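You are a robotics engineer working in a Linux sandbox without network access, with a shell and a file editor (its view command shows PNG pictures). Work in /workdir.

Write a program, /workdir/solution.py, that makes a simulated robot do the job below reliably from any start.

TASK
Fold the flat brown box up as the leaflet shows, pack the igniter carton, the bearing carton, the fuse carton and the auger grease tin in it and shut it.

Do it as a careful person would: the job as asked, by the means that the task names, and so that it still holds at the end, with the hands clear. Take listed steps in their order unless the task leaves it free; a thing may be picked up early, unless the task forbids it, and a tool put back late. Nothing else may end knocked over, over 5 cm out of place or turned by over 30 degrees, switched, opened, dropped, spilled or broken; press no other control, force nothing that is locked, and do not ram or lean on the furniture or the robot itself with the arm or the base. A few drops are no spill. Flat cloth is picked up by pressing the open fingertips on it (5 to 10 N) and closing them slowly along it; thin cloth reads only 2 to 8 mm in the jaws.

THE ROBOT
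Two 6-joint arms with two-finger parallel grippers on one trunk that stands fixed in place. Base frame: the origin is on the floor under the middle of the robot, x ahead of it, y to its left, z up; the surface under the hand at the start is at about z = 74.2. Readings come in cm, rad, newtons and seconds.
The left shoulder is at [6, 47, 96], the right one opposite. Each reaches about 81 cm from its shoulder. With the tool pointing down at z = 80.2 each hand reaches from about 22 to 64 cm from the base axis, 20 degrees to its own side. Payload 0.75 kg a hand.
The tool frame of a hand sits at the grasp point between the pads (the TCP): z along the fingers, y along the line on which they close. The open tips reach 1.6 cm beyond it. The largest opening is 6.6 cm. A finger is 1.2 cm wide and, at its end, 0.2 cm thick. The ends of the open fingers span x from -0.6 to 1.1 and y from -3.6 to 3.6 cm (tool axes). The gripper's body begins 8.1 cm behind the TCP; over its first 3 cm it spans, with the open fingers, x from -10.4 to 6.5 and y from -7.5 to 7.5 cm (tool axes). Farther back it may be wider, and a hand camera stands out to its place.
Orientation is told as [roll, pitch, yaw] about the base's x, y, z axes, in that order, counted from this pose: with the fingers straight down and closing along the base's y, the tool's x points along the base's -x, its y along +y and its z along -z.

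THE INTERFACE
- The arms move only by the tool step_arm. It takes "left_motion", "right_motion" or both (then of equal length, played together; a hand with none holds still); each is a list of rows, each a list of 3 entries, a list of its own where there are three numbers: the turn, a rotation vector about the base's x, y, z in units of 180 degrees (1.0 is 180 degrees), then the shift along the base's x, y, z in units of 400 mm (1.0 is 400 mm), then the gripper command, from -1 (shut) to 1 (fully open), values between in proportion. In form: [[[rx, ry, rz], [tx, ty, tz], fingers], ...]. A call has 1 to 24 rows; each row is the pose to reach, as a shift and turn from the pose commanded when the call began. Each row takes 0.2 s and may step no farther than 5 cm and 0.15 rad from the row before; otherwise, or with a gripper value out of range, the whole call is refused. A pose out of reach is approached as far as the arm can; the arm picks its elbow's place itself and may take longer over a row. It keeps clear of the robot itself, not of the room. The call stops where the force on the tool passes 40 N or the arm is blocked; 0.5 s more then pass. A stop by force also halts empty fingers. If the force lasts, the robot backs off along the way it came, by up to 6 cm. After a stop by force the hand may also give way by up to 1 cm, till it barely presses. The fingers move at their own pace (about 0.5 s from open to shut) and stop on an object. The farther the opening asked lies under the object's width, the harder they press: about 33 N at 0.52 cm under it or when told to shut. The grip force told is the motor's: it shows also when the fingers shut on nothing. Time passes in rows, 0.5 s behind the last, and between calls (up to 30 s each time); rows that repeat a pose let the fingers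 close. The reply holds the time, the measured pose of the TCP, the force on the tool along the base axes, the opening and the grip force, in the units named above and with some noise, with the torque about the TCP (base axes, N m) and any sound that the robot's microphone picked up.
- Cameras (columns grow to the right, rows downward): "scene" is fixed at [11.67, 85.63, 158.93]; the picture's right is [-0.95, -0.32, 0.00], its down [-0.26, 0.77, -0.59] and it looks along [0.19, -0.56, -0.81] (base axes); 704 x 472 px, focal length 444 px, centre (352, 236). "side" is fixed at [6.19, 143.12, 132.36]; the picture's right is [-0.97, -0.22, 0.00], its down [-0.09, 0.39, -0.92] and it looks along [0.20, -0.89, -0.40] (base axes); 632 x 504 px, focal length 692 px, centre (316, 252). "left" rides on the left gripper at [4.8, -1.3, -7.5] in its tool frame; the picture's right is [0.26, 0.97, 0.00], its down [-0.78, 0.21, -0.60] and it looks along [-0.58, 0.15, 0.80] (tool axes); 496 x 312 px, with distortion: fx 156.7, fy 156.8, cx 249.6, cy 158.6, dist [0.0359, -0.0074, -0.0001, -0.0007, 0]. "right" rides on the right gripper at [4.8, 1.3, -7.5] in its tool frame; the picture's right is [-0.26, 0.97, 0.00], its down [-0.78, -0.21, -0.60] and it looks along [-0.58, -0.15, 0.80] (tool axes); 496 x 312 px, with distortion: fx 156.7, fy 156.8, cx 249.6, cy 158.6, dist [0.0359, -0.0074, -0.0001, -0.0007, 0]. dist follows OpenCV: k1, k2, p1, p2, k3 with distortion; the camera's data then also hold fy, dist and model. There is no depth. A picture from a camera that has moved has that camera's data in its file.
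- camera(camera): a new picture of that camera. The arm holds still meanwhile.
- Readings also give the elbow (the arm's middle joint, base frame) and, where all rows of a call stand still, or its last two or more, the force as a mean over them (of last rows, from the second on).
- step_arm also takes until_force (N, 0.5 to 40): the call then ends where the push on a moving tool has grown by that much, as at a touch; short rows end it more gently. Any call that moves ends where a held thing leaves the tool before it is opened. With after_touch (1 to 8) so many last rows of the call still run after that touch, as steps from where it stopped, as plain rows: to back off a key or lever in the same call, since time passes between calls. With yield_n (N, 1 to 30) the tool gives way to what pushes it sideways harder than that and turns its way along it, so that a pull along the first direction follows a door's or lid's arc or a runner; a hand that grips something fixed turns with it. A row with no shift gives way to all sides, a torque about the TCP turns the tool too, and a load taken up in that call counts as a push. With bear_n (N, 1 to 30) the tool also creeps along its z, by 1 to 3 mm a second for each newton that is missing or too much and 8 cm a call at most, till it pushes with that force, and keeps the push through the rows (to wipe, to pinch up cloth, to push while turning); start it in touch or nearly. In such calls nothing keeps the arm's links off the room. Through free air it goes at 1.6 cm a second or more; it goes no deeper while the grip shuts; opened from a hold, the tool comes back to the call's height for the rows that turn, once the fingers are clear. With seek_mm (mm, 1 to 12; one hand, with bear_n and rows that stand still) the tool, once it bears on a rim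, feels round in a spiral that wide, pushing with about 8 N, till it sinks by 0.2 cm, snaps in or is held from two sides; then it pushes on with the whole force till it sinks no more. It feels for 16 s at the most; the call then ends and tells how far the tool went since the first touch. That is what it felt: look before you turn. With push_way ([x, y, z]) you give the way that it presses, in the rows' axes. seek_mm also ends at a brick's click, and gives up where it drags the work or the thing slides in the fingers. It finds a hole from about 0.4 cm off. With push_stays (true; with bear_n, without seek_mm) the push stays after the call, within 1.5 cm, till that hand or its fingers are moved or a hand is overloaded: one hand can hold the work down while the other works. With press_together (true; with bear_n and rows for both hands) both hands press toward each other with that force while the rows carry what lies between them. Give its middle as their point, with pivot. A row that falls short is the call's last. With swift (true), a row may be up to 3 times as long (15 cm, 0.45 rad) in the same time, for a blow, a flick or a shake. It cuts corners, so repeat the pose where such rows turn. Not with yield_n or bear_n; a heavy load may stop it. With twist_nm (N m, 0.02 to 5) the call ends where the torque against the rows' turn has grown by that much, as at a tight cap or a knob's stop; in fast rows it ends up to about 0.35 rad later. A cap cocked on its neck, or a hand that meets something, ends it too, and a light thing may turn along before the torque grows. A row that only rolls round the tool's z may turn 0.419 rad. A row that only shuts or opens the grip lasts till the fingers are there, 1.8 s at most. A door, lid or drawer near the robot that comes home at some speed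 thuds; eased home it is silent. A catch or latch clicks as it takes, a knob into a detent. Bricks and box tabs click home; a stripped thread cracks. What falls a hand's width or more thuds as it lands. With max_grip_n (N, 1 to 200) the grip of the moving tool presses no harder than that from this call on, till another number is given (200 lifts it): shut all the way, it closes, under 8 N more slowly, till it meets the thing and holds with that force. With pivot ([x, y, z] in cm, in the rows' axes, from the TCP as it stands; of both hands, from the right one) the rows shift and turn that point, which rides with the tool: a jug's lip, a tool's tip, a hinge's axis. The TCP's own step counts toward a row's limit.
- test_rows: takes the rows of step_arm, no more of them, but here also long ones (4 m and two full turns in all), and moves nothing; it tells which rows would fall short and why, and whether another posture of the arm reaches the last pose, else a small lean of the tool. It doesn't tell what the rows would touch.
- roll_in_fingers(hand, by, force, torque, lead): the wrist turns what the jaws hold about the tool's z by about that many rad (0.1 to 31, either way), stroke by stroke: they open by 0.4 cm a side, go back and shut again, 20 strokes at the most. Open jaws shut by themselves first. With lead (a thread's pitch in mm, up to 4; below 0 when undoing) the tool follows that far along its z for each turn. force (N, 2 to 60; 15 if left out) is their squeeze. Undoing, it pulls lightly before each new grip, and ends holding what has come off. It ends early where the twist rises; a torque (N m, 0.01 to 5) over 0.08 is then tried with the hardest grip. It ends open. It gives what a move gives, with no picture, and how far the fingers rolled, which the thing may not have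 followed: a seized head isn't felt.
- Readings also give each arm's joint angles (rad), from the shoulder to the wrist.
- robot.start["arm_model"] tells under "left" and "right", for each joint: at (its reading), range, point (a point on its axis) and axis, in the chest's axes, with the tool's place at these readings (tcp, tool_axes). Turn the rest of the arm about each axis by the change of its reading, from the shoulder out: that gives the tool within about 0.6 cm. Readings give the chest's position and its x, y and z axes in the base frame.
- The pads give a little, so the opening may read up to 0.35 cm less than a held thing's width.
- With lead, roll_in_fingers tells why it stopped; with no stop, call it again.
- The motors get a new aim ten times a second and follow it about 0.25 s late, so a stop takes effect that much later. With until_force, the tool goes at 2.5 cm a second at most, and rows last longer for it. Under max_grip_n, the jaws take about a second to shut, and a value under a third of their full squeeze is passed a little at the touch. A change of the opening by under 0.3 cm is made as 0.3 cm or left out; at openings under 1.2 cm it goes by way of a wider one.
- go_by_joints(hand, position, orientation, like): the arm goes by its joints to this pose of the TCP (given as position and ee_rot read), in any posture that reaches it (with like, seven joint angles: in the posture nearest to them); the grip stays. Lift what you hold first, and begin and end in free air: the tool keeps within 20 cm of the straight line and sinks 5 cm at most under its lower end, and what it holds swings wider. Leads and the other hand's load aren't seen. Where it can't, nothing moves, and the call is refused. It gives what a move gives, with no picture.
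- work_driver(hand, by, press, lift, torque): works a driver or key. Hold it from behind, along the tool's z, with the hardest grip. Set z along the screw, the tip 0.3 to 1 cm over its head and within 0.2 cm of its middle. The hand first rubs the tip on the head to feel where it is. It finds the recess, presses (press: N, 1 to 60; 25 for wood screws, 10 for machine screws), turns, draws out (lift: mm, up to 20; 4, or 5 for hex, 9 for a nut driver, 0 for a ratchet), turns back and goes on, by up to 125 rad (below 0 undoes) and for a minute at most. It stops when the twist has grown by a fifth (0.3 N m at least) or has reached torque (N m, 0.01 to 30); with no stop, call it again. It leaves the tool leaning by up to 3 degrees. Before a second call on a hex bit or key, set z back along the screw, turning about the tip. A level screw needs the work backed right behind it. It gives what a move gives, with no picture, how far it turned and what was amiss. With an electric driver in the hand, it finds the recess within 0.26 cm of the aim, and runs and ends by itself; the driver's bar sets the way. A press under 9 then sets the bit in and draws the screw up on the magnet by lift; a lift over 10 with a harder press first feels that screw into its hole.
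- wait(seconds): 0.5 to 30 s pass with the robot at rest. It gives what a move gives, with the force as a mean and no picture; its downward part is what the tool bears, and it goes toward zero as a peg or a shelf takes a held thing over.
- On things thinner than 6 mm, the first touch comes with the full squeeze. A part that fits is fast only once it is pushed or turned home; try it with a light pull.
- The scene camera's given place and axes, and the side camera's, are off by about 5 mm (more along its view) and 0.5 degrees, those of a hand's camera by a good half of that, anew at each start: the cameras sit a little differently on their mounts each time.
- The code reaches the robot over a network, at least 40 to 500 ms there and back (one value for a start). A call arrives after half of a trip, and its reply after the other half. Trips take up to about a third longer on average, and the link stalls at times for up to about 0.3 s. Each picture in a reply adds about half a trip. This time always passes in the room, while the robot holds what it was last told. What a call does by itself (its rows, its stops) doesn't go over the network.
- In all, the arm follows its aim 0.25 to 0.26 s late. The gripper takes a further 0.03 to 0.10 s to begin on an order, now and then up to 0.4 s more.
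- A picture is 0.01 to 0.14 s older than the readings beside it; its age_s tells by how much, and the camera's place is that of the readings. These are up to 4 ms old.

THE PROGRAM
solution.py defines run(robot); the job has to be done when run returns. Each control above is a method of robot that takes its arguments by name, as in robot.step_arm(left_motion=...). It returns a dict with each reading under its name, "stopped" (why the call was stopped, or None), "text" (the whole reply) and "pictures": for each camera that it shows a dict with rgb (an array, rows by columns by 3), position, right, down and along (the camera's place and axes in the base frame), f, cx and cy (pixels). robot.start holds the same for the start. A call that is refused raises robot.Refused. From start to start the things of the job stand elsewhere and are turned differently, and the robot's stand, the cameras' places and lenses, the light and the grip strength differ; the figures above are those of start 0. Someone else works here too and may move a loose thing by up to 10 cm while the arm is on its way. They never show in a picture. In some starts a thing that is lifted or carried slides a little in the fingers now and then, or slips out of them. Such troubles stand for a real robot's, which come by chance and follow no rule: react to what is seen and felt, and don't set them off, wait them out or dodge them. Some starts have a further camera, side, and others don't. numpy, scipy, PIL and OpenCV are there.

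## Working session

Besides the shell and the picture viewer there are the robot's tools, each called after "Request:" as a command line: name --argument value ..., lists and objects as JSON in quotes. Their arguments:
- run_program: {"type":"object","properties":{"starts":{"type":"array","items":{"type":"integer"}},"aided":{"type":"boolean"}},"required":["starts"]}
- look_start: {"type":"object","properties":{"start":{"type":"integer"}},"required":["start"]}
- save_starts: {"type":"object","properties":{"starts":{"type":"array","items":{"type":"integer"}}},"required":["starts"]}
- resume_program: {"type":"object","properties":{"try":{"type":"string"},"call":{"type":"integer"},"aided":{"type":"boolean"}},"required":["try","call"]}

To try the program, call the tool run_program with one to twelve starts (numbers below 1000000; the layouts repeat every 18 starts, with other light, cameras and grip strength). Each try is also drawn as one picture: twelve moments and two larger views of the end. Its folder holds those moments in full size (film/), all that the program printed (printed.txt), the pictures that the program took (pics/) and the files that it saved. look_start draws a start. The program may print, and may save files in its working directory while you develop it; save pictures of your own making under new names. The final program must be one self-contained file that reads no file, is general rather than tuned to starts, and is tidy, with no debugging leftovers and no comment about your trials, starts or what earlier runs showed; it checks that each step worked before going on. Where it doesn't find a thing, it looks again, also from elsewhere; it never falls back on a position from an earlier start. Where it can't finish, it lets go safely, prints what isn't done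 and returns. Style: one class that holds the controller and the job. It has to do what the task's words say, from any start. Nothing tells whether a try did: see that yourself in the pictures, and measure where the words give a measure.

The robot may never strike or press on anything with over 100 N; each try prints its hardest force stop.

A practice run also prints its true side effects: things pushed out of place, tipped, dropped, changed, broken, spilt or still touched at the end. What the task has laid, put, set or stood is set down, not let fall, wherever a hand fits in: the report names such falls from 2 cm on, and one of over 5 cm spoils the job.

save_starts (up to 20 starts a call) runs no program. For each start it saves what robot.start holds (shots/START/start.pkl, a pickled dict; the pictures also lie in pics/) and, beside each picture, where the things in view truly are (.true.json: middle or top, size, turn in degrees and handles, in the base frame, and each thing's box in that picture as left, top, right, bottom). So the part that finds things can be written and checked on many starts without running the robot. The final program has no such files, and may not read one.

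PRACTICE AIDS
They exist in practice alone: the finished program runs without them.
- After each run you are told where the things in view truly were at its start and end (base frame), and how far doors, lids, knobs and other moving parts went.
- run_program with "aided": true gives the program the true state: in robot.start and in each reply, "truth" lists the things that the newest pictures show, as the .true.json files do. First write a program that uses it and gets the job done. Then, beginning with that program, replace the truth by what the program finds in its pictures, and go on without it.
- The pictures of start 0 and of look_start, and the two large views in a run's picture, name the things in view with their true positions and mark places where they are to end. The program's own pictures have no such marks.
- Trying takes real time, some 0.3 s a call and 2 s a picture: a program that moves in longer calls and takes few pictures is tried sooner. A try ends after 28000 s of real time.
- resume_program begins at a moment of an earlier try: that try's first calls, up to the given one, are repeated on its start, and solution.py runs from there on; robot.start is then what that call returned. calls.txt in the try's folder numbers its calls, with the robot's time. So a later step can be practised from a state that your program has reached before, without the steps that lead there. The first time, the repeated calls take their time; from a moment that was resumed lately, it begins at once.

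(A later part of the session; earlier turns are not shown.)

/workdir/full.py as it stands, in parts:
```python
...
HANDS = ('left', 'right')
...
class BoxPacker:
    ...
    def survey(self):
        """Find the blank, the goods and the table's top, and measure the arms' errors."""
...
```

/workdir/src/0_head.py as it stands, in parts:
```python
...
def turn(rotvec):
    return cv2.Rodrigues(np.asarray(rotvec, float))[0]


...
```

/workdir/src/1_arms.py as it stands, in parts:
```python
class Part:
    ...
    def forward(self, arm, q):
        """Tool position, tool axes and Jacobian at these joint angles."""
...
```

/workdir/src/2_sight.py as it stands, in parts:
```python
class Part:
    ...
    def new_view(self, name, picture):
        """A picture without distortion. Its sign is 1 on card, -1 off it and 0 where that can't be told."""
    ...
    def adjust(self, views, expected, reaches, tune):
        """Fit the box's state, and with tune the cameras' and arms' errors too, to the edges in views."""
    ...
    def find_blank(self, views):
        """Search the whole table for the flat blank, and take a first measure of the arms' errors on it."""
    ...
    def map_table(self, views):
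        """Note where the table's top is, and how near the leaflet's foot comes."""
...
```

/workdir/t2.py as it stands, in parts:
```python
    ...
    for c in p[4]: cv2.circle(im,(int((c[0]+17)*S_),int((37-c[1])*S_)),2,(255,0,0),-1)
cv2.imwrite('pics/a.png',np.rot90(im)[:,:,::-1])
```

Request:
run_program --starts '[0,5,9,14]' --aided true

```text
start 0: the program ran to its end; ended at 20 s after 15 calls; force stops 0; side effects: none; picture: runs/058_start0/film.png
truly, at the start (base frame, cm): flat brown box middle [31.2, 32.9, 74.3], turned -3.0 degrees; igniter carton middle [24.9, -4.1, 75.3], turned -105.0 degrees; flat brown box inside top [31.2, 33.0, 74.5], turned -3.0 degrees; bearing carton middle [33.6, -17.2, 75.2], turned 5.0 degrees; fuse carton middle [45.9, 7.2, 75.2], turned 137.0 degrees; auger grease tin middle [47.9, -8.9, 75.3], turned 30.0 degrees; flat brown box front wall middle [30.7, 21.2, 74.3], turned to -0.0 degrees (shut 90.0, open 0.0); flat brown box wall top middle [30.5, 18.5, 74.3], turned to -0.0 degrees (shut 90.0, open 0.0); flat brown box right front ear middle [43.2, 20.5, 74.3], turned to -0.0 degrees (shut 90.0, open 0.0); flat brown box inner wall middle [30.4, 15.7, 74.3], turned to 0.0 degrees (shut 90.0, open 0.0); flat brown box right side middle [43.8, 32.2, 74.3], turned to 0.0 degrees (shut 90.0, open 0.0); flat brown box left front ear middle [18.1, 21.7, 74.3], turned to -0.0 degrees (shut 90.0, open 0.0); flat brown box left side middle [18.6, 33.5, 74.3], turned to 0.0 degrees (shut 90.0, open 0.0); box leaflet middle [66.6, 29.3, 87.5], turned -101.0 degrees; flat brown box back wall middle [31.8, 44.5, 74.3], turned to -0.0 degrees (shut 90.0, open 0.0); flat brown box right back ear middle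 [44.4, 43.8, 74.3], turned to 0.0 degrees (shut 90.0, open 0.0)
truly, at the end (base frame, cm): flat brown box middle [31.2, 32.9, 74.3], turned -3.0 degrees; igniter carton middle [24.9, -4.1, 75.3], turned -105.0 degrees; flat brown box inside top [31.2, 33.0, 74.5], turned -3.0 degrees; bearing carton middle [33.6, -17.2, 75.2], turned 5.0 degrees; fuse carton middle [45.9, 7.2, 75.2], turned 137.0 degrees; auger grease tin middle [47.9, -8.9, 75.3], turned 30.0 degrees; flat brown box front wall middle [30.7, 21.2, 74.3], turned to -0.0 degrees (shut 90.0, open 0.0); flat brown box wall top middle [30.5, 18.5, 74.3], turned to -0.0 degrees (shut 90.0, open 0.0); flat brown box inner wall middle [30.4, 15.7, 74.3], turned to 0.0 degrees (shut 90.0, open 0.0); flat brown box left front ear middle [18.1, 21.7, 74.3], turned to -0.0 degrees (shut 90.0, open 0.0); flat brown box right front ear middle [43.2, 20.5, 74.3], turned to -0.0 degrees (shut 90.0, open 0.0); flat brown box left side middle [18.6, 33.5, 74.3], turned to 0.0 degrees (shut 90.0, open 0.0); flat brown box right side middle [43.8, 32.2, 74.3], turned to 0.0 degrees (shut 90.0, open 0.0); flat brown box back wall middle [31.8, 44.5, 74.3], turned to -0.0 degrees (shut 90.0, open 0.0); flat brown box left back ear middle [19.2, 45.0, 74.3], turned to 0.0 degrees (shut 90.0, open 0.0); flat brown box right back ear middle [44.4, 43.8, 74.3], turned to 0.0 degrees (shut 90.0, open 0.0)
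truly, parts that move: flat brown box front wall turns from 90 (shut) to 0 (open) degrees: -0 at the start, -0 to -0 on the way, -0 at the end; flat brown box wall top turns from 90 (shut) to 0 (open) degrees: -0 at the start, -0 to -0 on the way, -0 at the end; flat brown box right front ear turns from 90 (shut) to 0 (open) degrees: -0 at the start, -0 to -0 on the way, -0 at the end; flat brown box inner wall turns from 90 (shut) to 0 (open) degrees: 0 at the start, 0 to 0 on the way, 0 at the end; flat brown box right side turns from 90 (shut) to 0 (open) degrees: 0 at the start, 0 to 0 on the way, 0 at the end; flat brown box left front ear turns from 90 (shut) to 0 (open) degrees: -0 at the start, -0 to -0 on the way, -0 at the end; flat brown box left side turns from 90 (shut) to 0 (open) degrees: 0 at the start, 0 to 0 on the way, 0 at the end; flat brown box back wall turns from 90 (shut) to 0 (open) degrees: -0 at the start, -0 to -0 on the way, -0 at the end

start 5: the program ran to its end; ended at 23 s after 15 calls; force stops 0; side effects: none; picture: runs/058_start5/film.png
truly, at the start (base frame, cm): flat brown box middle [47.6, 28.1, 74.3], turned 20.0 degrees; igniter carton middle [39.0, -0.2, 75.3], turned 118.0 degrees; flat brown box inside top [47.6, 28.2, 74.5], turned 20.0 degrees; bearing carton middle [51.8, -13.1, 75.2], turned 29.0 degrees; fuse carton middle [27.9, -6.9, 75.2], turned 99.0 degrees; auger grease tin middle [50.7, -1.7, 75.3], turned -59.0 degrees; flat brown box left side middle [35.8, 23.8, 74.3], turned to 0.0 degrees (shut 90.0, open 0.0); flat brown box left front ear middle [39.8, 12.7, 74.3], turned to -0.0 degrees (shut 90.0, open 0.0); flat brown box left back ear middle [31.9, 34.7, 74.3], turned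 to 0.0 degrees (shut 90.0, open 0.0); flat brown box front wall middle [51.6, 17.1, 74.3], turned to -0.0 degrees (shut 90.0, open 0.0); flat brown box back wall middle [43.7, 39.0, 74.3], turned to -0.0 degrees (shut 90.0, open 0.0); flat brown box wall top middle [52.5, 14.5, 74.3], turned to -0.0 degrees (shut 90.0, open 0.0); flat brown box inner wall middle [53.5, 11.9, 74.3], turned to 0.0 degrees (shut 90.0, open 0.0); flat brown box left lid wing middle [28.9, 45.8, 74.3], turned to 0.0 degrees (shut 90.0, open 0.0); flat brown box right side middle [59.5, 32.3, 74.3], turned to 0.0 degrees (shut 90.0, open 0.0); flat brown box lid middle [39.9, 49.4, 74.3], turned to 0.0 degrees (shut 90.0, open 0.0)
truly, at the end (base frame, cm): flat brown box middle [47.6, 28.1, 74.3], turned 20.0 degrees; igniter carton middle [39.0, -0.2, 75.3], turned 118.0 degrees; flat brown box inside top [47.6, 28.2, 74.5], turned 20.0 degrees; bearing carton middle [51.8, -13.1, 75.2], turned 29.0 degrees; fuse carton middle [27.9, -6.9, 75.2], turned 99.0 degrees; auger grease tin middle [50.7, -1.7, 75.3], turned -59.0 degrees; flat brown box left side middle [35.8, 23.8, 74.3], turned to 0.0 degrees (shut 90.0, open 0.0); flat brown box left front ear middle [39.8, 12.7, 74.3], turned to -0.0 degrees (shut 90.0, open 0.0); flat brown box left back ear middle [31.9, 34.7, 74.3], turned to 0.0 degrees (shut 90.0, open 0.0); flat brown box front wall middle [51.6, 17.1, 74.3], turned to -0.0 degrees (shut 90.0, open 0.0); flat brown box back wall middle [43.7, 39.0, 74.3], turned to -0.0 degrees (shut 90.0, open 0.0); flat brown box wall top middle [52.5, 14.5, 74.3], turned to -0.0 degrees (shut 90.0, open 0.0); flat brown box left lid wing middle [28.9, 45.8, 74.3], turned to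 0.0 degrees (shut 90.0, open 0.0); flat brown box inner wall middle [53.5, 11.9, 74.3], turned to 0.0 degrees (shut 90.0, open 0.0); flat brown box lid middle [39.9, 49.4, 74.3], turned to 0.0 degrees (shut 90.0, open 0.0); flat brown box right side middle [59.5, 32.3, 74.3], turned to 0.0 degrees (shut 90.0, open 0.0)
truly, parts that move: flat brown box left side turns from 90 (shut) to 0 (open) degrees: 0 at the start, 0 to 0 on the way, 0 at the end; flat brown box left front ear turns from 90 (shut) to 0 (open) degrees: -0 at the start, -0 to -0 on the way, -0 at the end; flat brown box left back ear turns from 90 (shut) to 0 (open) degrees: 0 at the start, 0 to 0 on the way, 0 at the end; flat brown box front wall turns from 90 (shut) to 0 (open) degrees: -0 at the start, -0 to -0 on the way, -0 at the end; flat brown box back wall turns from 90 (shut) to 0 (open) degrees: -0 at the start, -0 to -0 on the way, -0 at the end; flat brown box wall top turns from 90 (shut) to 0 (open) degrees: -0 at the start, -0 to -0 on the way, -0 at the end; flat brown box inner wall turns from 90 (shut) to 0 (open) degrees: 0 at the start, 0 to 0 on the way, 0 at the end; flat brown box left lid wing turns from 90 (shut) to 0 (open) degrees: 0 at the start, 0 to 0 on the way, 0 at the end

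start 9: the program ran to its end; ended at 24 s after 15 calls; force stops 0; side effects: none; picture: runs/058_start9/film.png
truly, at the start (base frame, cm): flat brown box middle [28.5, 15.0, 74.3], turned 23.0 degrees; igniter carton middle [35.4, -37.2, 75.3], turned 180.0 degrees; flat brown box inside top [28.4, 15.2, 74.5], turned 23.0 degrees; bearing carton middle [21.9, -25.7, 75.2], turned -153.0 degrees; fuse carton middle [43.8, -10.2, 75.2], turned 83.0 degrees; auger grease tin middle [25.2, -14.2, 75.3], turned -73.0 degrees; flat brown box front wall middle [33.0, 4.3, 74.3], turned to -0.0 degrees (shut 90.0, open 0.0); flat brown box wall top middle [34.0, 1.7, 74.3], turned to -0.0 degrees (shut 90.0, open 0.0); flat brown box inner wall middle [35.1, -0.8, 74.3], turned to -0.0 degrees (shut 90.0, open 0.0); flat brown box right front ear middle [44.6, 9.0, 74.3], turned to -0.0 degrees (shut 90.0, open 0.0); flat brown box right side middle [40.2, 19.8, 74.3], turned to 0.0 degrees (shut 90.0, open 0.0); flat brown box left front ear middle [21.4, -0.7, 74.3], turned to -0.0 degrees (shut 90.0, open 0.0); flat brown box left side middle [16.8, 10.2, 74.3], turned to 0.0 degrees (shut 90.0, open 0.0); flat brown box back wall middle [24.0, 25.8, 74.3], turned to -0.0 degrees (shut 90.0, open 0.0); box leaflet middle [60.7, 19.2, 87.5], turned -87.0 degrees; flat brown box right back ear middle [35.7, 30.5, 74.3], turned to 0.0 degrees (shut 90.0, open 0.0)
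truly, at the end (base frame, cm): flat brown box middle [28.5, 15.0, 74.3], turned 23.0 degrees; igniter carton middle [35.4, -37.2, 75.3], turned 180.0 degrees; flat brown box inside top [28.4, 15.2, 74.5], turned 23.0 degrees; bearing carton middle [21.9, -25.7, 75.2], turned -153.0 degrees; fuse carton middle [43.8, -10.2, 75.2], turned 83.0 degrees; auger grease tin middle [25.2, -14.2, 75.3], turned -73.0 degrees; flat brown box inner wall middle [35.1, -0.8, 74.3], turned to -0.0 degrees (shut 90.0, open 0.0); flat brown box wall top middle [34.0, 1.7, 74.3], turned to -0.0 degrees (shut 90.0, open 0.0); flat brown box front wall middle [33.0, 4.3, 74.3], turned to -0.0 degrees (shut 90.0, open 0.0); flat brown box back wall middle [24.0, 25.8, 74.3], turned to -0.0 degrees (shut 90.0, open 0.0); flat brown box left front ear middle [21.4, -0.7, 74.3], turned to -0.0 degrees (shut 90.0, open 0.0); flat brown box right side middle [40.2, 19.8, 74.3], turned to 0.0 degrees (shut 90.0, open 0.0); flat brown box right back ear middle [35.7, 30.5, 74.3], turned to 0.0 degrees (shut 90.0, open 0.0); flat brown box right front ear middle [44.6, 9.0, 74.3], turned to -0.0 degrees (shut 90.0, open 0.0); flat brown box left side middle [16.8, 10.2, 74.3], turned to 0.0 degrees (shut 90.0, open 0.0); flat brown box lid middle [19.8, 36.0, 74.3], turned to -0.0 degrees (shut 90.0, open 0.0)
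truly, parts that move: flat brown box front wall turns from 90 (shut) to 0 (open) degrees: -0 at the start, -0 to -0 on the way, -0 at the end; flat brown box wall top turns from 90 (shut) to 0 (open) degrees: -0 at the start, -0 to -0 on the way, -0 at the end; flat brown box inner wall turns from 90 (shut) to 0 (open) degrees: -0 at the start, -0 to -0 on the way, -0 at the end; flat brown box right front ear turns from 90 (shut) to 0 (open) degrees: -0 at the start, -0 to -0 on the way, -0 at the end; flat brown box right side turns from 90 (shut) to 0 (open) degrees: 0 at the start, 0 to 0 on the way, 0 at the end; flat brown box left front ear turns from 90 (shut) to 0 (open) degrees: -0 at the start, -0 to -0 on the way, -0 at the end; flat brown box left side turns from 90 (shut) to 0 (open) degrees: 0 at the start, 0 to 0 on the way, 0 at the end; flat brown box back wall turns from 90 (shut) to 0 (open) degrees: -0 at the start, -0 to -0 on the way, -0 at the end

start 14: the program ran to its end; ended at 20 s after 15 calls; force stops 0; side effects: none; picture: runs/058_start14/film.png
truly, at the start (base frame, cm): flat brown box middle [33.8, 18.7, 74.3], turned -8.0 degrees; igniter carton middle [28.4, -12.2, 75.3], turned 178.0 degrees; flat brown box inside top [33.8, 18.9, 74.5], turned -8.0 degrees; bearing carton middle [46.9, -18.8, 75.2], turned 10.0 degrees; fuse carton middle [31.9, -29.4, 75.2], turned 56.0 degrees; auger grease tin middle [42.3, -9.3, 75.3], turned 148.0 degrees; flat brown box right side middle [46.3, 16.9, 74.3], turned to 0.0 degrees (shut 90.0, open 0.0); flat brown box front wall middle [32.1, 7.2, 74.3], turned to -0.0 degrees (shut 90.0, open 0.0); box leaflet middle [60.8, 16.9, 87.5], turned -92.0 degrees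; flat brown box back wall middle [35.5, 30.2, 74.3], turned to -0.0 degrees (shut 90.0, open 0.0); flat brown box right front ear middle [44.6, 5.3, 74.3], turned to -0.0 degrees (shut 90.0, open 0.0); flat brown box wall top middle [31.7, 4.5, 74.3], turned to -0.0 degrees (shut 90.0, open 0.0); flat brown box right back ear middle [48.0, 28.3, 74.3], turned to 0.0 degrees (shut 90.0, open 0.0); flat brown box inner wall middle [31.3, 1.8, 74.3], turned to 0.0 degrees (shut 90.0, open 0.0); flat brown box left side middle [21.3, 20.6, 74.3], turned to 0.0 degrees (shut 90.0, open 0.0); flat brown box left front ear middle [19.6, 9.0, 74.3], turned to -0.0 degrees (shut 90.0, open 0.0)
truly, at the end (base frame, cm): flat brown box middle [33.8, 18.7, 74.3], turned -8.0 degrees; igniter carton middle [28.4, -12.2, 75.3], turned 178.0 degrees; flat brown box inside top [33.8, 18.9, 74.5], turned -8.0 degrees; bearing carton middle [46.9, -18.8, 75.2], turned 10.0 degrees; fuse carton middle [31.9, -29.4, 75.2], turned 56.0 degrees; auger grease tin middle [42.3, -9.3, 75.3], turned 148.0 degrees; flat brown box inner wall middle [31.3, 1.8, 74.3], turned to 0.0 degrees (shut 90.0, open 0.0); flat brown box wall top middle [31.7, 4.5, 74.3], turned to -0.0 degrees (shut 90.0, open 0.0); flat brown box left side middle [21.3, 20.6, 74.3], turned to 0.0 degrees (shut 90.0, open 0.0); flat brown box front wall middle [32.1, 7.2, 74.3], turned to -0.0 degrees (shut 90.0, open 0.0); flat brown box back wall middle [35.5, 30.2, 74.3], turned to -0.0 degrees (shut 90.0, open 0.0); flat brown box left back ear middle [23.1, 32.0, 74.3], turned to 0.0 degrees (shut 90.0, open 0.0); flat brown box right front ear middle [44.6, 5.3, 74.3], turned to -0.0 degrees (shut 90.0, open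 0.0); flat brown box left front ear middle [19.6, 9.0, 74.3], turned to -0.0 degrees (shut 90.0, open 0.0); flat brown box right side middle [46.3, 16.9, 74.3], turned to 0.0 degrees (shut 90.0, open 0.0); flat brown box right back ear middle [48.0, 28.3, 74.3], turned to 0.0 degrees (shut 90.0, open 0.0)
truly, parts that move: flat brown box right side turns from 90 (shut) to 0 (open) degrees: 0 at the start, 0 to 0 on the way, 0 at the end; flat brown box front wall turns from 90 (shut) to 0 (open) degrees: -0 at the start, -0 to -0 on the way, -0 at the end; flat brown box back wall turns from 90 (shut) to 0 (open) degrees: -0 at the start, -0 to -0 on the way, -0 at the end; flat brown box right front ear turns from 90 (shut) to 0 (open) degrees: -0 at the start, -0 to -0 on the way, -0 at the end; flat brown box wall top turns from 90 (shut) to 0 (open) degrees: -0 at the start, -0 to -0 on the way, -0 at the end; flat brown box right back ear turns from 90 (shut) to 0 (open) degrees: 0 at the start, 0 to 0 on the way, 0 at the end; flat brown box inner wall turns from 90 (shut) to 0 (open) degrees: 0 at the start, 0 to 0 on the way, 0 at the end; flat brown box left side turns from 90 (shut) to 0 (open) degrees: 0 at the start, 0 to 0 on the way, 0 at the end
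```

```bash
cd /workdir; for d in $(ls -d runs/* | tail -4); do echo $d; cat $d/log.txt; done
```

```text
runs/058_start0
== survey saved 15 clock None real 23
#15  31.1 32.5 -3.2 e[-0.1 -0.4 -0.3] q=1.00
igniter carton [24.22 -4.59 74.05] [ -0.68  -0.49 179.05]
bearing carton [ 33.07 -17.7    4.09] [-0.53 -0.5  -0.91]
fuse carton [ 45.66   6.86 138.01] [-0.24 -0.34  1.01]
auger grease tin [47.4  -9.66 90.  ] [-0.5  -0.76 60.  ]
scene [-0.25 -1.01 -0.99] [-0.57  0.23 -0.33] [] []
right [ 0.1  -0.09 -0.09] [-0.08 -0.08  0.01] [ 0.03 -0.04  0.02] [-0.44  0.13 -0.08 -1.3   2.48  0.14]
left [-0.16  0.22  0.24] [ 0.16  0.11 -0.03] [-0.02  0.06 -0.1 ] [ 0.4  -0.31 -0.01  0.85  0.13  2.06]
side [0.11 0.48 0.08] [-0.19 -0.32 -0.28] [] []
== report saved 15 clock None real 23
runs/058_start14
== survey saved 15 clock None real 26
#15  34.3 18.5 -8.4 e[ 0.5 -0.2 -0.1] q=0.99
igniter carton [ 29.04 -12.42 180.  ] [ 0.64 -0.22  2.  ]
bearing carton [ 47.52 -19.13   9.46] [ 0.62 -0.33 -0.54]
fuse carton [ 32.27 -29.65  56.31] [ 0.37 -0.25  0.31]
auger grease tin [42.84 -9.6  90.  ] [  0.54  -0.3  -58.  ]
scene [ 0.25 -0.55 -0.56] [ 0.03 -0.69  0.2 ] [] []
right [ 0.4  -0.06  0.13] [0.19 0.02 0.03] [-0.04 -0.01 -0.02] [ 0.15 -0.22  0.05 -0.4  -1.78  2.01]
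left [-0.28 -0.12 -0.27] [ 0.19 -0.12  0.04] [0.   0.05 0.03] [-0.31 -0.06 -0.61  0.98 -0.33 -2.4 ]
side [ 0.57 -0.39 -0.27] [-0.27  0.02 -0.  ] [] []
== report saved 15 clock None real 26
runs/058_start5
== survey saved 15 clock None real 27
#15  47.7 28.0 19.8 e[ 0.1 -0.1 -0.2] q=1.00
igniter carton [ 38.86  -0.19 117.51] [-0.14  0.01 -0.49]
bearing carton [ 51.6  -13.18  29.05] [-0.2  -0.08  0.05]
fuse carton [27.95 -7.07 99.46] [ 0.05 -0.17  0.46]
auger grease tin [ 50.32  -2.03 141.84] [ -0.38  -0.33 200.84]
scene [ 0.36 -0.56 -0.99] [ 0.13  0.22 -0.2 ] [] []
right [ 0.14 -0.22 -0.22] [ 0.11 -0.34  0.04] [ 0.04 -0.03  0.01] [-0.5  -0.1  -0.05  0.61  1.42  1.92]
left [-0.69  0.11  0.26] [0.27 0.05 0.01] [-0.06  0.03 -0.07] [ 0.56 -0.28  0.52 -1.11 -0.64 -0.88]
side [ 0.08  0.41 -0.24] [ 0.04 -0.04 -0.05] [] []
== report saved 15 clock None real 27
runs/058_start9
== survey saved 15 clock None real 28
#15  28.7 14.4 22.4 e[ 0.2 -0.6 -0.3] q=1.00
igniter carton [ 35.4  -37.68 180.  ] [ 0.   -0.48  0.  ]
bearing carton [ 22.04 -26.21  26.57] [  0.14  -0.51 179.57]
fuse carton [ 43.94 -10.69  83.29] [ 0.14 -0.49  0.29]
auger grease tin [ 25.32 -14.52  45.  ] [  0.12  -0.32 118.  ]
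scene [-0.16  0.18  0.38] [ 0.17 -0.03 -0.36] [] []
right [ 0.28 -0.37  0.21] [0.01 0.04 0.04] [ 0.02 -0.02 -0.03] [ 0.25  0.55 -0.18 -3.15  0.86  0.93]
left [-0.28  0.33  0.09] [ 0.21 -0.27 -0.01] [-0.04  0.03 -0.06] [-0.5  -0.37  0.08  3.53 -1.28 -0.52]
side [ 0.53 -0.18 -0.21] [-0.02  0.55  0.03] [] []
== report saved 15 clock None real 28
```

```bash
cd /workdir && ls -l --time-style=full-iso runs/058*/log.txt runs/058*/film.png | cut -c30-; cat > t6.py <<'E'
from dev import *
import glob
class S(BoxPacker):
    extra=True
    def new_camera(s,name,picture):
        c=super().new_camera(name,picture)
        if c.arm: c.doubt=np.r_[c.doubt,np.radians(s.flex)]; c.doubt[6:9]=.02; c.errors=c.errors[0]+np.arange(len(c.doubt))
        return c
    def view_pose(s,view,change=0):
        camera, e = view.camera, s.errors[view.camera.errors] + change
        p, R = camera.place + e[:3], turn(e[3:6]) @ camera.axes
        if camera.arm:
            if not hasattr(view,'g'):
                P,Q,J=s.forward(camera.arm,view.q); c=P-11*Q[:,2]-1.*Q[:,0]; view.g=(J[:3]+np.cross(J[3:].T,c-P).T).T@-Z/30
            P, Q, _ = s.forward(camera.arm, view.q + e[9:15]+e[15:21]*view.g)
            p, R = P + e[6:9] + Q @ p, Q @ R
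        return p + R @ view.nudge[:3], R @ turn(view.nudge[3:])
def load(d,cls):
    st,raw,T,seen=pickle.load(open(d+'/survey.pkl','rb')); s=cls(SimpleNamespace(start=st)); V=[]
    for n,q,K,rgb in raw:
        v=s.new_view(n,dict(rgb=rgb,f=K[0,0],fy=K[1,1],cx=K[0,2]+.5,cy=K[1,2]+.5)); v.q=q; V.append(v)
    return s,V,T
if __name__=='__main__':
  for d in sorted(glob.glob('runs/058*')):
    for flex in([1e-4]*6,[1e-4,1,1,2,2,1e-4]):
        S.flex=flex; s,V,T=load(d,S); s.find_blank(V); e=s.box[:3]-T[:3]; sd=s.doubt[:3].copy()
        s.errors*=0; s.error_doubt=np.diag(np.concatenate([c.doubt for c in s.cameras.values()])**2); s.box[:3]=T[:3]; s.doubt[:3]=.03,.03,.15; s.adjust(V,s.box.copy(),(22,14,10,7,5,3,3),True)
        print(d[-7:],e,sd,np.sqrt(np.mean([(v.nudge*[10,10,10,57,57,57])**2 for v in V],0)),*[(np.degrees(s.errors[s.cameras[h].errors][[10,11,13,16,17,18,19]]).round(1)) for h in HANDS])
E
python3 t6.py
```

```text
588 1970-01-01 00:00:00.000000000 +0000 runs/058_start0/film.png
656 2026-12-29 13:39:20.191668847 +0000 runs/058_start0/log.txt
293 1970-01-01 00:00:00.000000000 +0000 runs/058_start14/film.png
656 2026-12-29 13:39:22.767668941 +0000 runs/058_start14/log.txt
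667 1970-01-01 00:00:00.000000000 +0000 runs/058_start5/film.png
659 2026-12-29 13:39:23.709190753 +0000 runs/058_start5/log.txt
382 1970-01-01 00:00:00.000000000 +0000 runs/058_start9/film.png
665 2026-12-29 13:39:25.167669029 +0000 runs/058_start9/log.txt
_start0 [-0.11 -0.46 -0.27] [0.2  0.2  0.21] [0.13 0.1  0.09 0.02 0.03 0.06] [-0.6  0.5 -0.  -0.   0.   0.   0. ] [ 0.7 -0.9  2.6 -0.  -0.  -0.   0. ]
_start0 [-0.13 -0.43 -0.29] [0.22 0.21 0.22] [0.12 0.09 0.09 0.02 0.03 0.05] [-0.3  0.2 -0.  -0.3  0.3  0.6  0.2] [ 0.8 -0.6  2.6 -0.1 -0.2 -0.2  0.2]
start14 [ 0.57 -0.22 -0.11] [0.21 0.19 0.19] [0.1  0.21 0.19 0.03 0.03 0.03] [-0.5  0.2 -0.5  0.   0.   0.   0. ] [-0.5  0.5 -1.9 -0.   0.   0.   0. ]
start14 [ 0.52 -0.23 -0.09] [0.23 0.2  0.2 ] [0.07 0.14 0.16 0.02 0.03 0.02] [-1.2  0.2 -0.5  0.5  0.1  0.6  0.3] [ 0.1  0.4 -1.9 -0.4  0.1  0.2  1. ]
_start5 [ 0.09 -0.13 -0.16] [0.19 0.2  0.17] [0.13 0.09 0.11 0.02 0.03 0.03] [-0.5  0.9 -0.8  0.   0.   0.   0. ] [-0.  -0.2  1.4 -0.   0.   0.   0. ]
_start5 [ 0.12 -0.11 -0.11] [0.21 0.22 0.18] [0.11 0.08 0.1  0.02 0.03 0.02] [-0.5  0.5 -0.8 -0.   0.4  0.4  0.1] [ 0.1 -0.2  1.4 -0.1  0.   0.   1.5]
_start9 [ 0.24 -0.59 -0.36] [0.24 0.18 0.23] [0.15 0.17 0.12 0.03 0.03 0.04] [-0.7  0.9 -1.4  0.   0.   0.   0. ] [ 1.  -0.8  0.9  0.  -0.   0.   0. ]
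_start9 [ 0.29 -0.58 -0.27] [0.27 0.21 0.24] [0.11 0.13 0.09 0.02 0.03 0.04] [-1.3  0.4 -1.4  0.3  0.6  0.7  0.2] [ 0.9 -0.3  1.   0.1 -0.6  0.   0.2]
```

```bash
cd /workdir && cat > t7.py <<'E'
from t6 import *
ims=[]
for d in sorted(glob.glob('runs/058*')):
    s,V,T=load(d,BoxPacker); s.find_blank(V); s.map_table(V)
    im=np.dstack([np.minimum(s.table,3)*80,np.minimum(s.white,3)*80,np.minimum(s.white,3)*80]).astype('u1')
    im=cv2.resize(im,None,fx=3,fy=3,interpolation=0)
    for x in range(10,90,10): cv2.line(im,(int((x+13)*6),0),(int((x+13)*6),663),(60,60,60)); cv2.putText(im,str(x),(int((x+13)*6),650),0,.4,(0,0,255))
    for y in range(-50,50,10): cv2.line(im,(0,int((y+55)*6)),(663,int((y+55)*6)),(60,60,60)); cv2.putText(im,str(y),(110,int((y+55)*6)),0,.4,(0,0,255))
    ims.append(im[:,110:500])
cv2.imwrite('pics/a.png',np.hstack(ims))
E
python3 t7.py
```

```text
(no output)
```

View /workdir/pics/a.png

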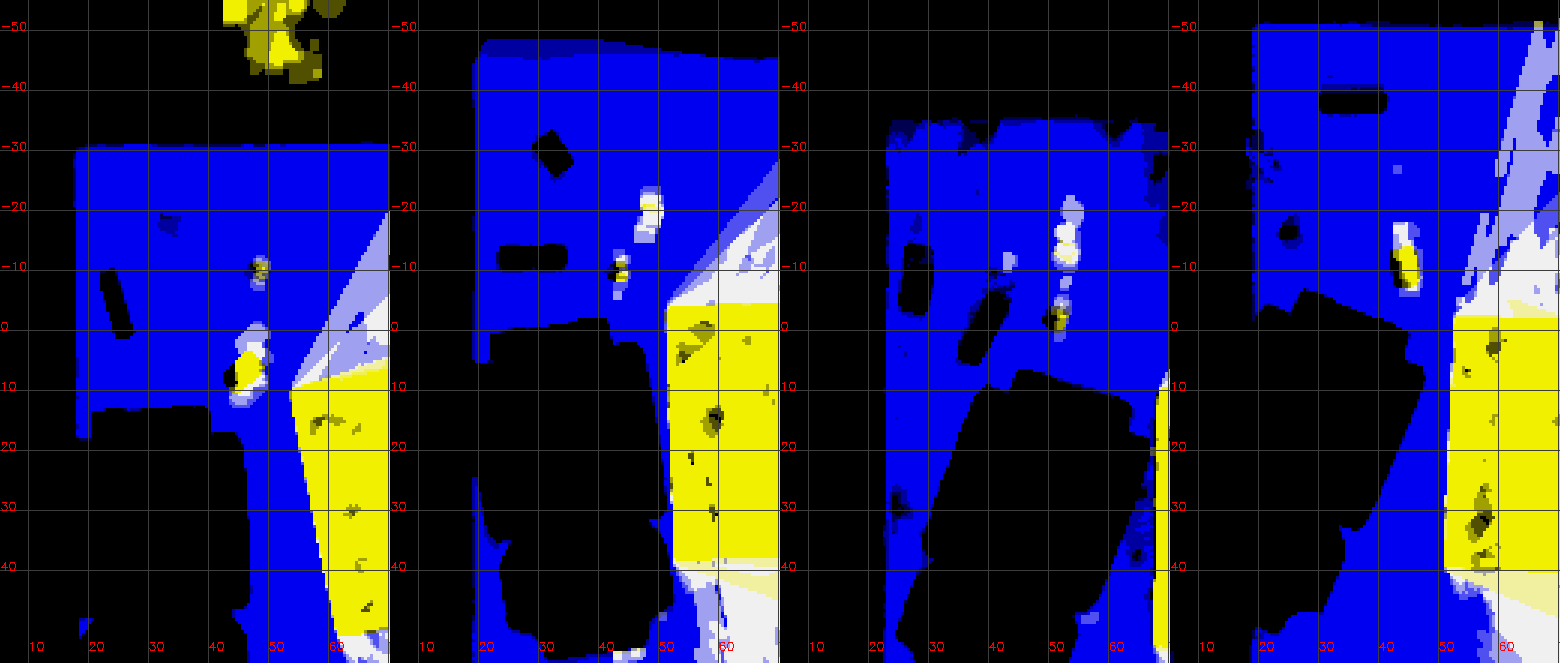

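```bash
cd /workdir && cat runs/0*/log.txt 2>/dev/null | grep '>>' | sed 's/.*>> [0-9]* //' | sed 's/[0-9.-]\+/N/g' | sort | uniq -c | sort -rn | head -20; grep -h -m2 -i "out of reach" runs/0*/texts.txt | cut -c1-600 | head -5; grep -h -m1 -i "stopped in" runs/0*/texts.txt | cut -c1-400 | head -4
```

```text
     19    >> ['left hand out of reach, approached as far as the arm can: row N (row N: joint N at its end (N is at the shoulder); short by N cm and N rad)']
     16    >> ['stops so far: N, the hardest at N N']
      8    >> ['left hand out of reach, approached as far as the arm can: row N (row N: the arm would meet the other arm; short by N cm and N rad)']
      6 stopped in row N (left hand): the held thing left the tool; the commanded pose is now the measured one
      4 stopped in row N (right hand): the held thing left the tool; the commanded pose is now the measured one
      4 left hand out of reach, approached as far as the arm can: row N (row N: the arm would meet the robot's body; short by N cm and N rad)
      1 stopped in row N (right hand): the force on the tool passed its limit at N N (the readings are from after the stop); the commanded pose is now the measured one
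      1 stopped in row N (left hand): the force on the tool passed its limit at N N (the readings are from after the stop); the commanded pose is now the measured one
      1 stopped in row N (left hand): the force on the tool passed its limit at N N (the readings are from after the stop) (hand on the other arm); the commanded pose is now the measured one
      1 heard: click, click
      1    >> ['stops so far: N, the hardest at N N', 'stopped in row N (right hand): the force on the tool passed its limit at N N (the readings are from after the stop); the commanded pose is now the measured one']
      1    >> ['stopped in row N (right hand): the force on the tool passed its limit at N N (the readings are from after the stop); the commanded pose is now the measured one']
      1    >> ['stopped in row N (left hand): the force on the tool passed its limit at N N (the readings are from after the stop); the commanded pose is now the measured one']
      1    >> ['stopped in row N (left hand): the arm was blocked; the commanded pose is now the measured one']
      1    >> ['right hand out of reach, approached as far as the arm can: row N (row N: joint N at its end (N is at the shoulder); short by N cm and N rad)']
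      1    >> ['heard: thud']
      1    >> ["right hand out of reach, approached as far as the arm can: row N (row N: the arm would meet the robot's body; short by N cm and N rad)"]
      1    >> ["left hand out of reach, approached as far as the arm can: row N (row N: the arm would meet the robot's body; short by N cm and N rad)"]
left hand out of reach, approached as far as the arm can: row 1 (row 1: the arm would meet the robot's body; short by 1.0 cm and 0.0 rad)
chest axes: [[1.0, 0.0, 0.0001], [0.0, 1.0, 0.0], [-0.0001, 0.0, 1.0]] ['chest axes', 'chest position', 'clock', 'left hand out of reach, approached as far as the arm can', "left joints allow a turn about the tool's z of", 'pictures', 'stopped', 'text', 'truth']
left hand out of reach, approached as far as the arm can: row 15 (row 15: the arm would meet the robot's body; short by 3.1 cm and 0.017 rad)
chest axes: [[1.0, 0.0, 0.0003], [0.0, 1.0, 0.0001], [-0.0003, -0.0001, 1.0]] ['chest axes', 'chest position', 'clock', 'left hand out of reach, approached as far as the arm can', "left joints allow a turn about the tool's z of", 'pictures', 'stopped', 'text', 'truth']
stopped in row 1 (right hand): the held thing left the tool; the commanded pose is now the measured one ['chest axes', 'chest position', 'clock', 'pictures', "right joints allow a turn about the tool's z of", 'stopped', 'stopped in row 1 (right hand)', 'text', 'truth']
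stopped in row 3 (left hand): the force on the tool passed its limit at 40 N (the readings are from after the stop) (hand on the other arm); the commanded pose is now the measured one ['chest axes', 'chest position', 'clock', "left joints allow a turn about the tool's z of", 'pictures', 'stopped', 'stopped in row 3 (left hand)', 'stops so far', 'text', 'truth']
stopped in row 3 (left hand): the held thing left the tool; the commanded pose is now the measured one ['chest axes', 'chest position', 'clock', "left joints allow a turn about the tool's z of", 'pictures', 'stopped', 'stopped in row 3 (left hand)', 'text', 'truth']
stopped in row 3 (left hand): the held thing left the tool; the commanded pose is now the measured one ['chest axes', 'chest position', 'clock', "left joints allow a turn about the tool's z of", 'pictures', 'stopped', 'stopped in row 3 (left hand)', 'text', 'truth']
```

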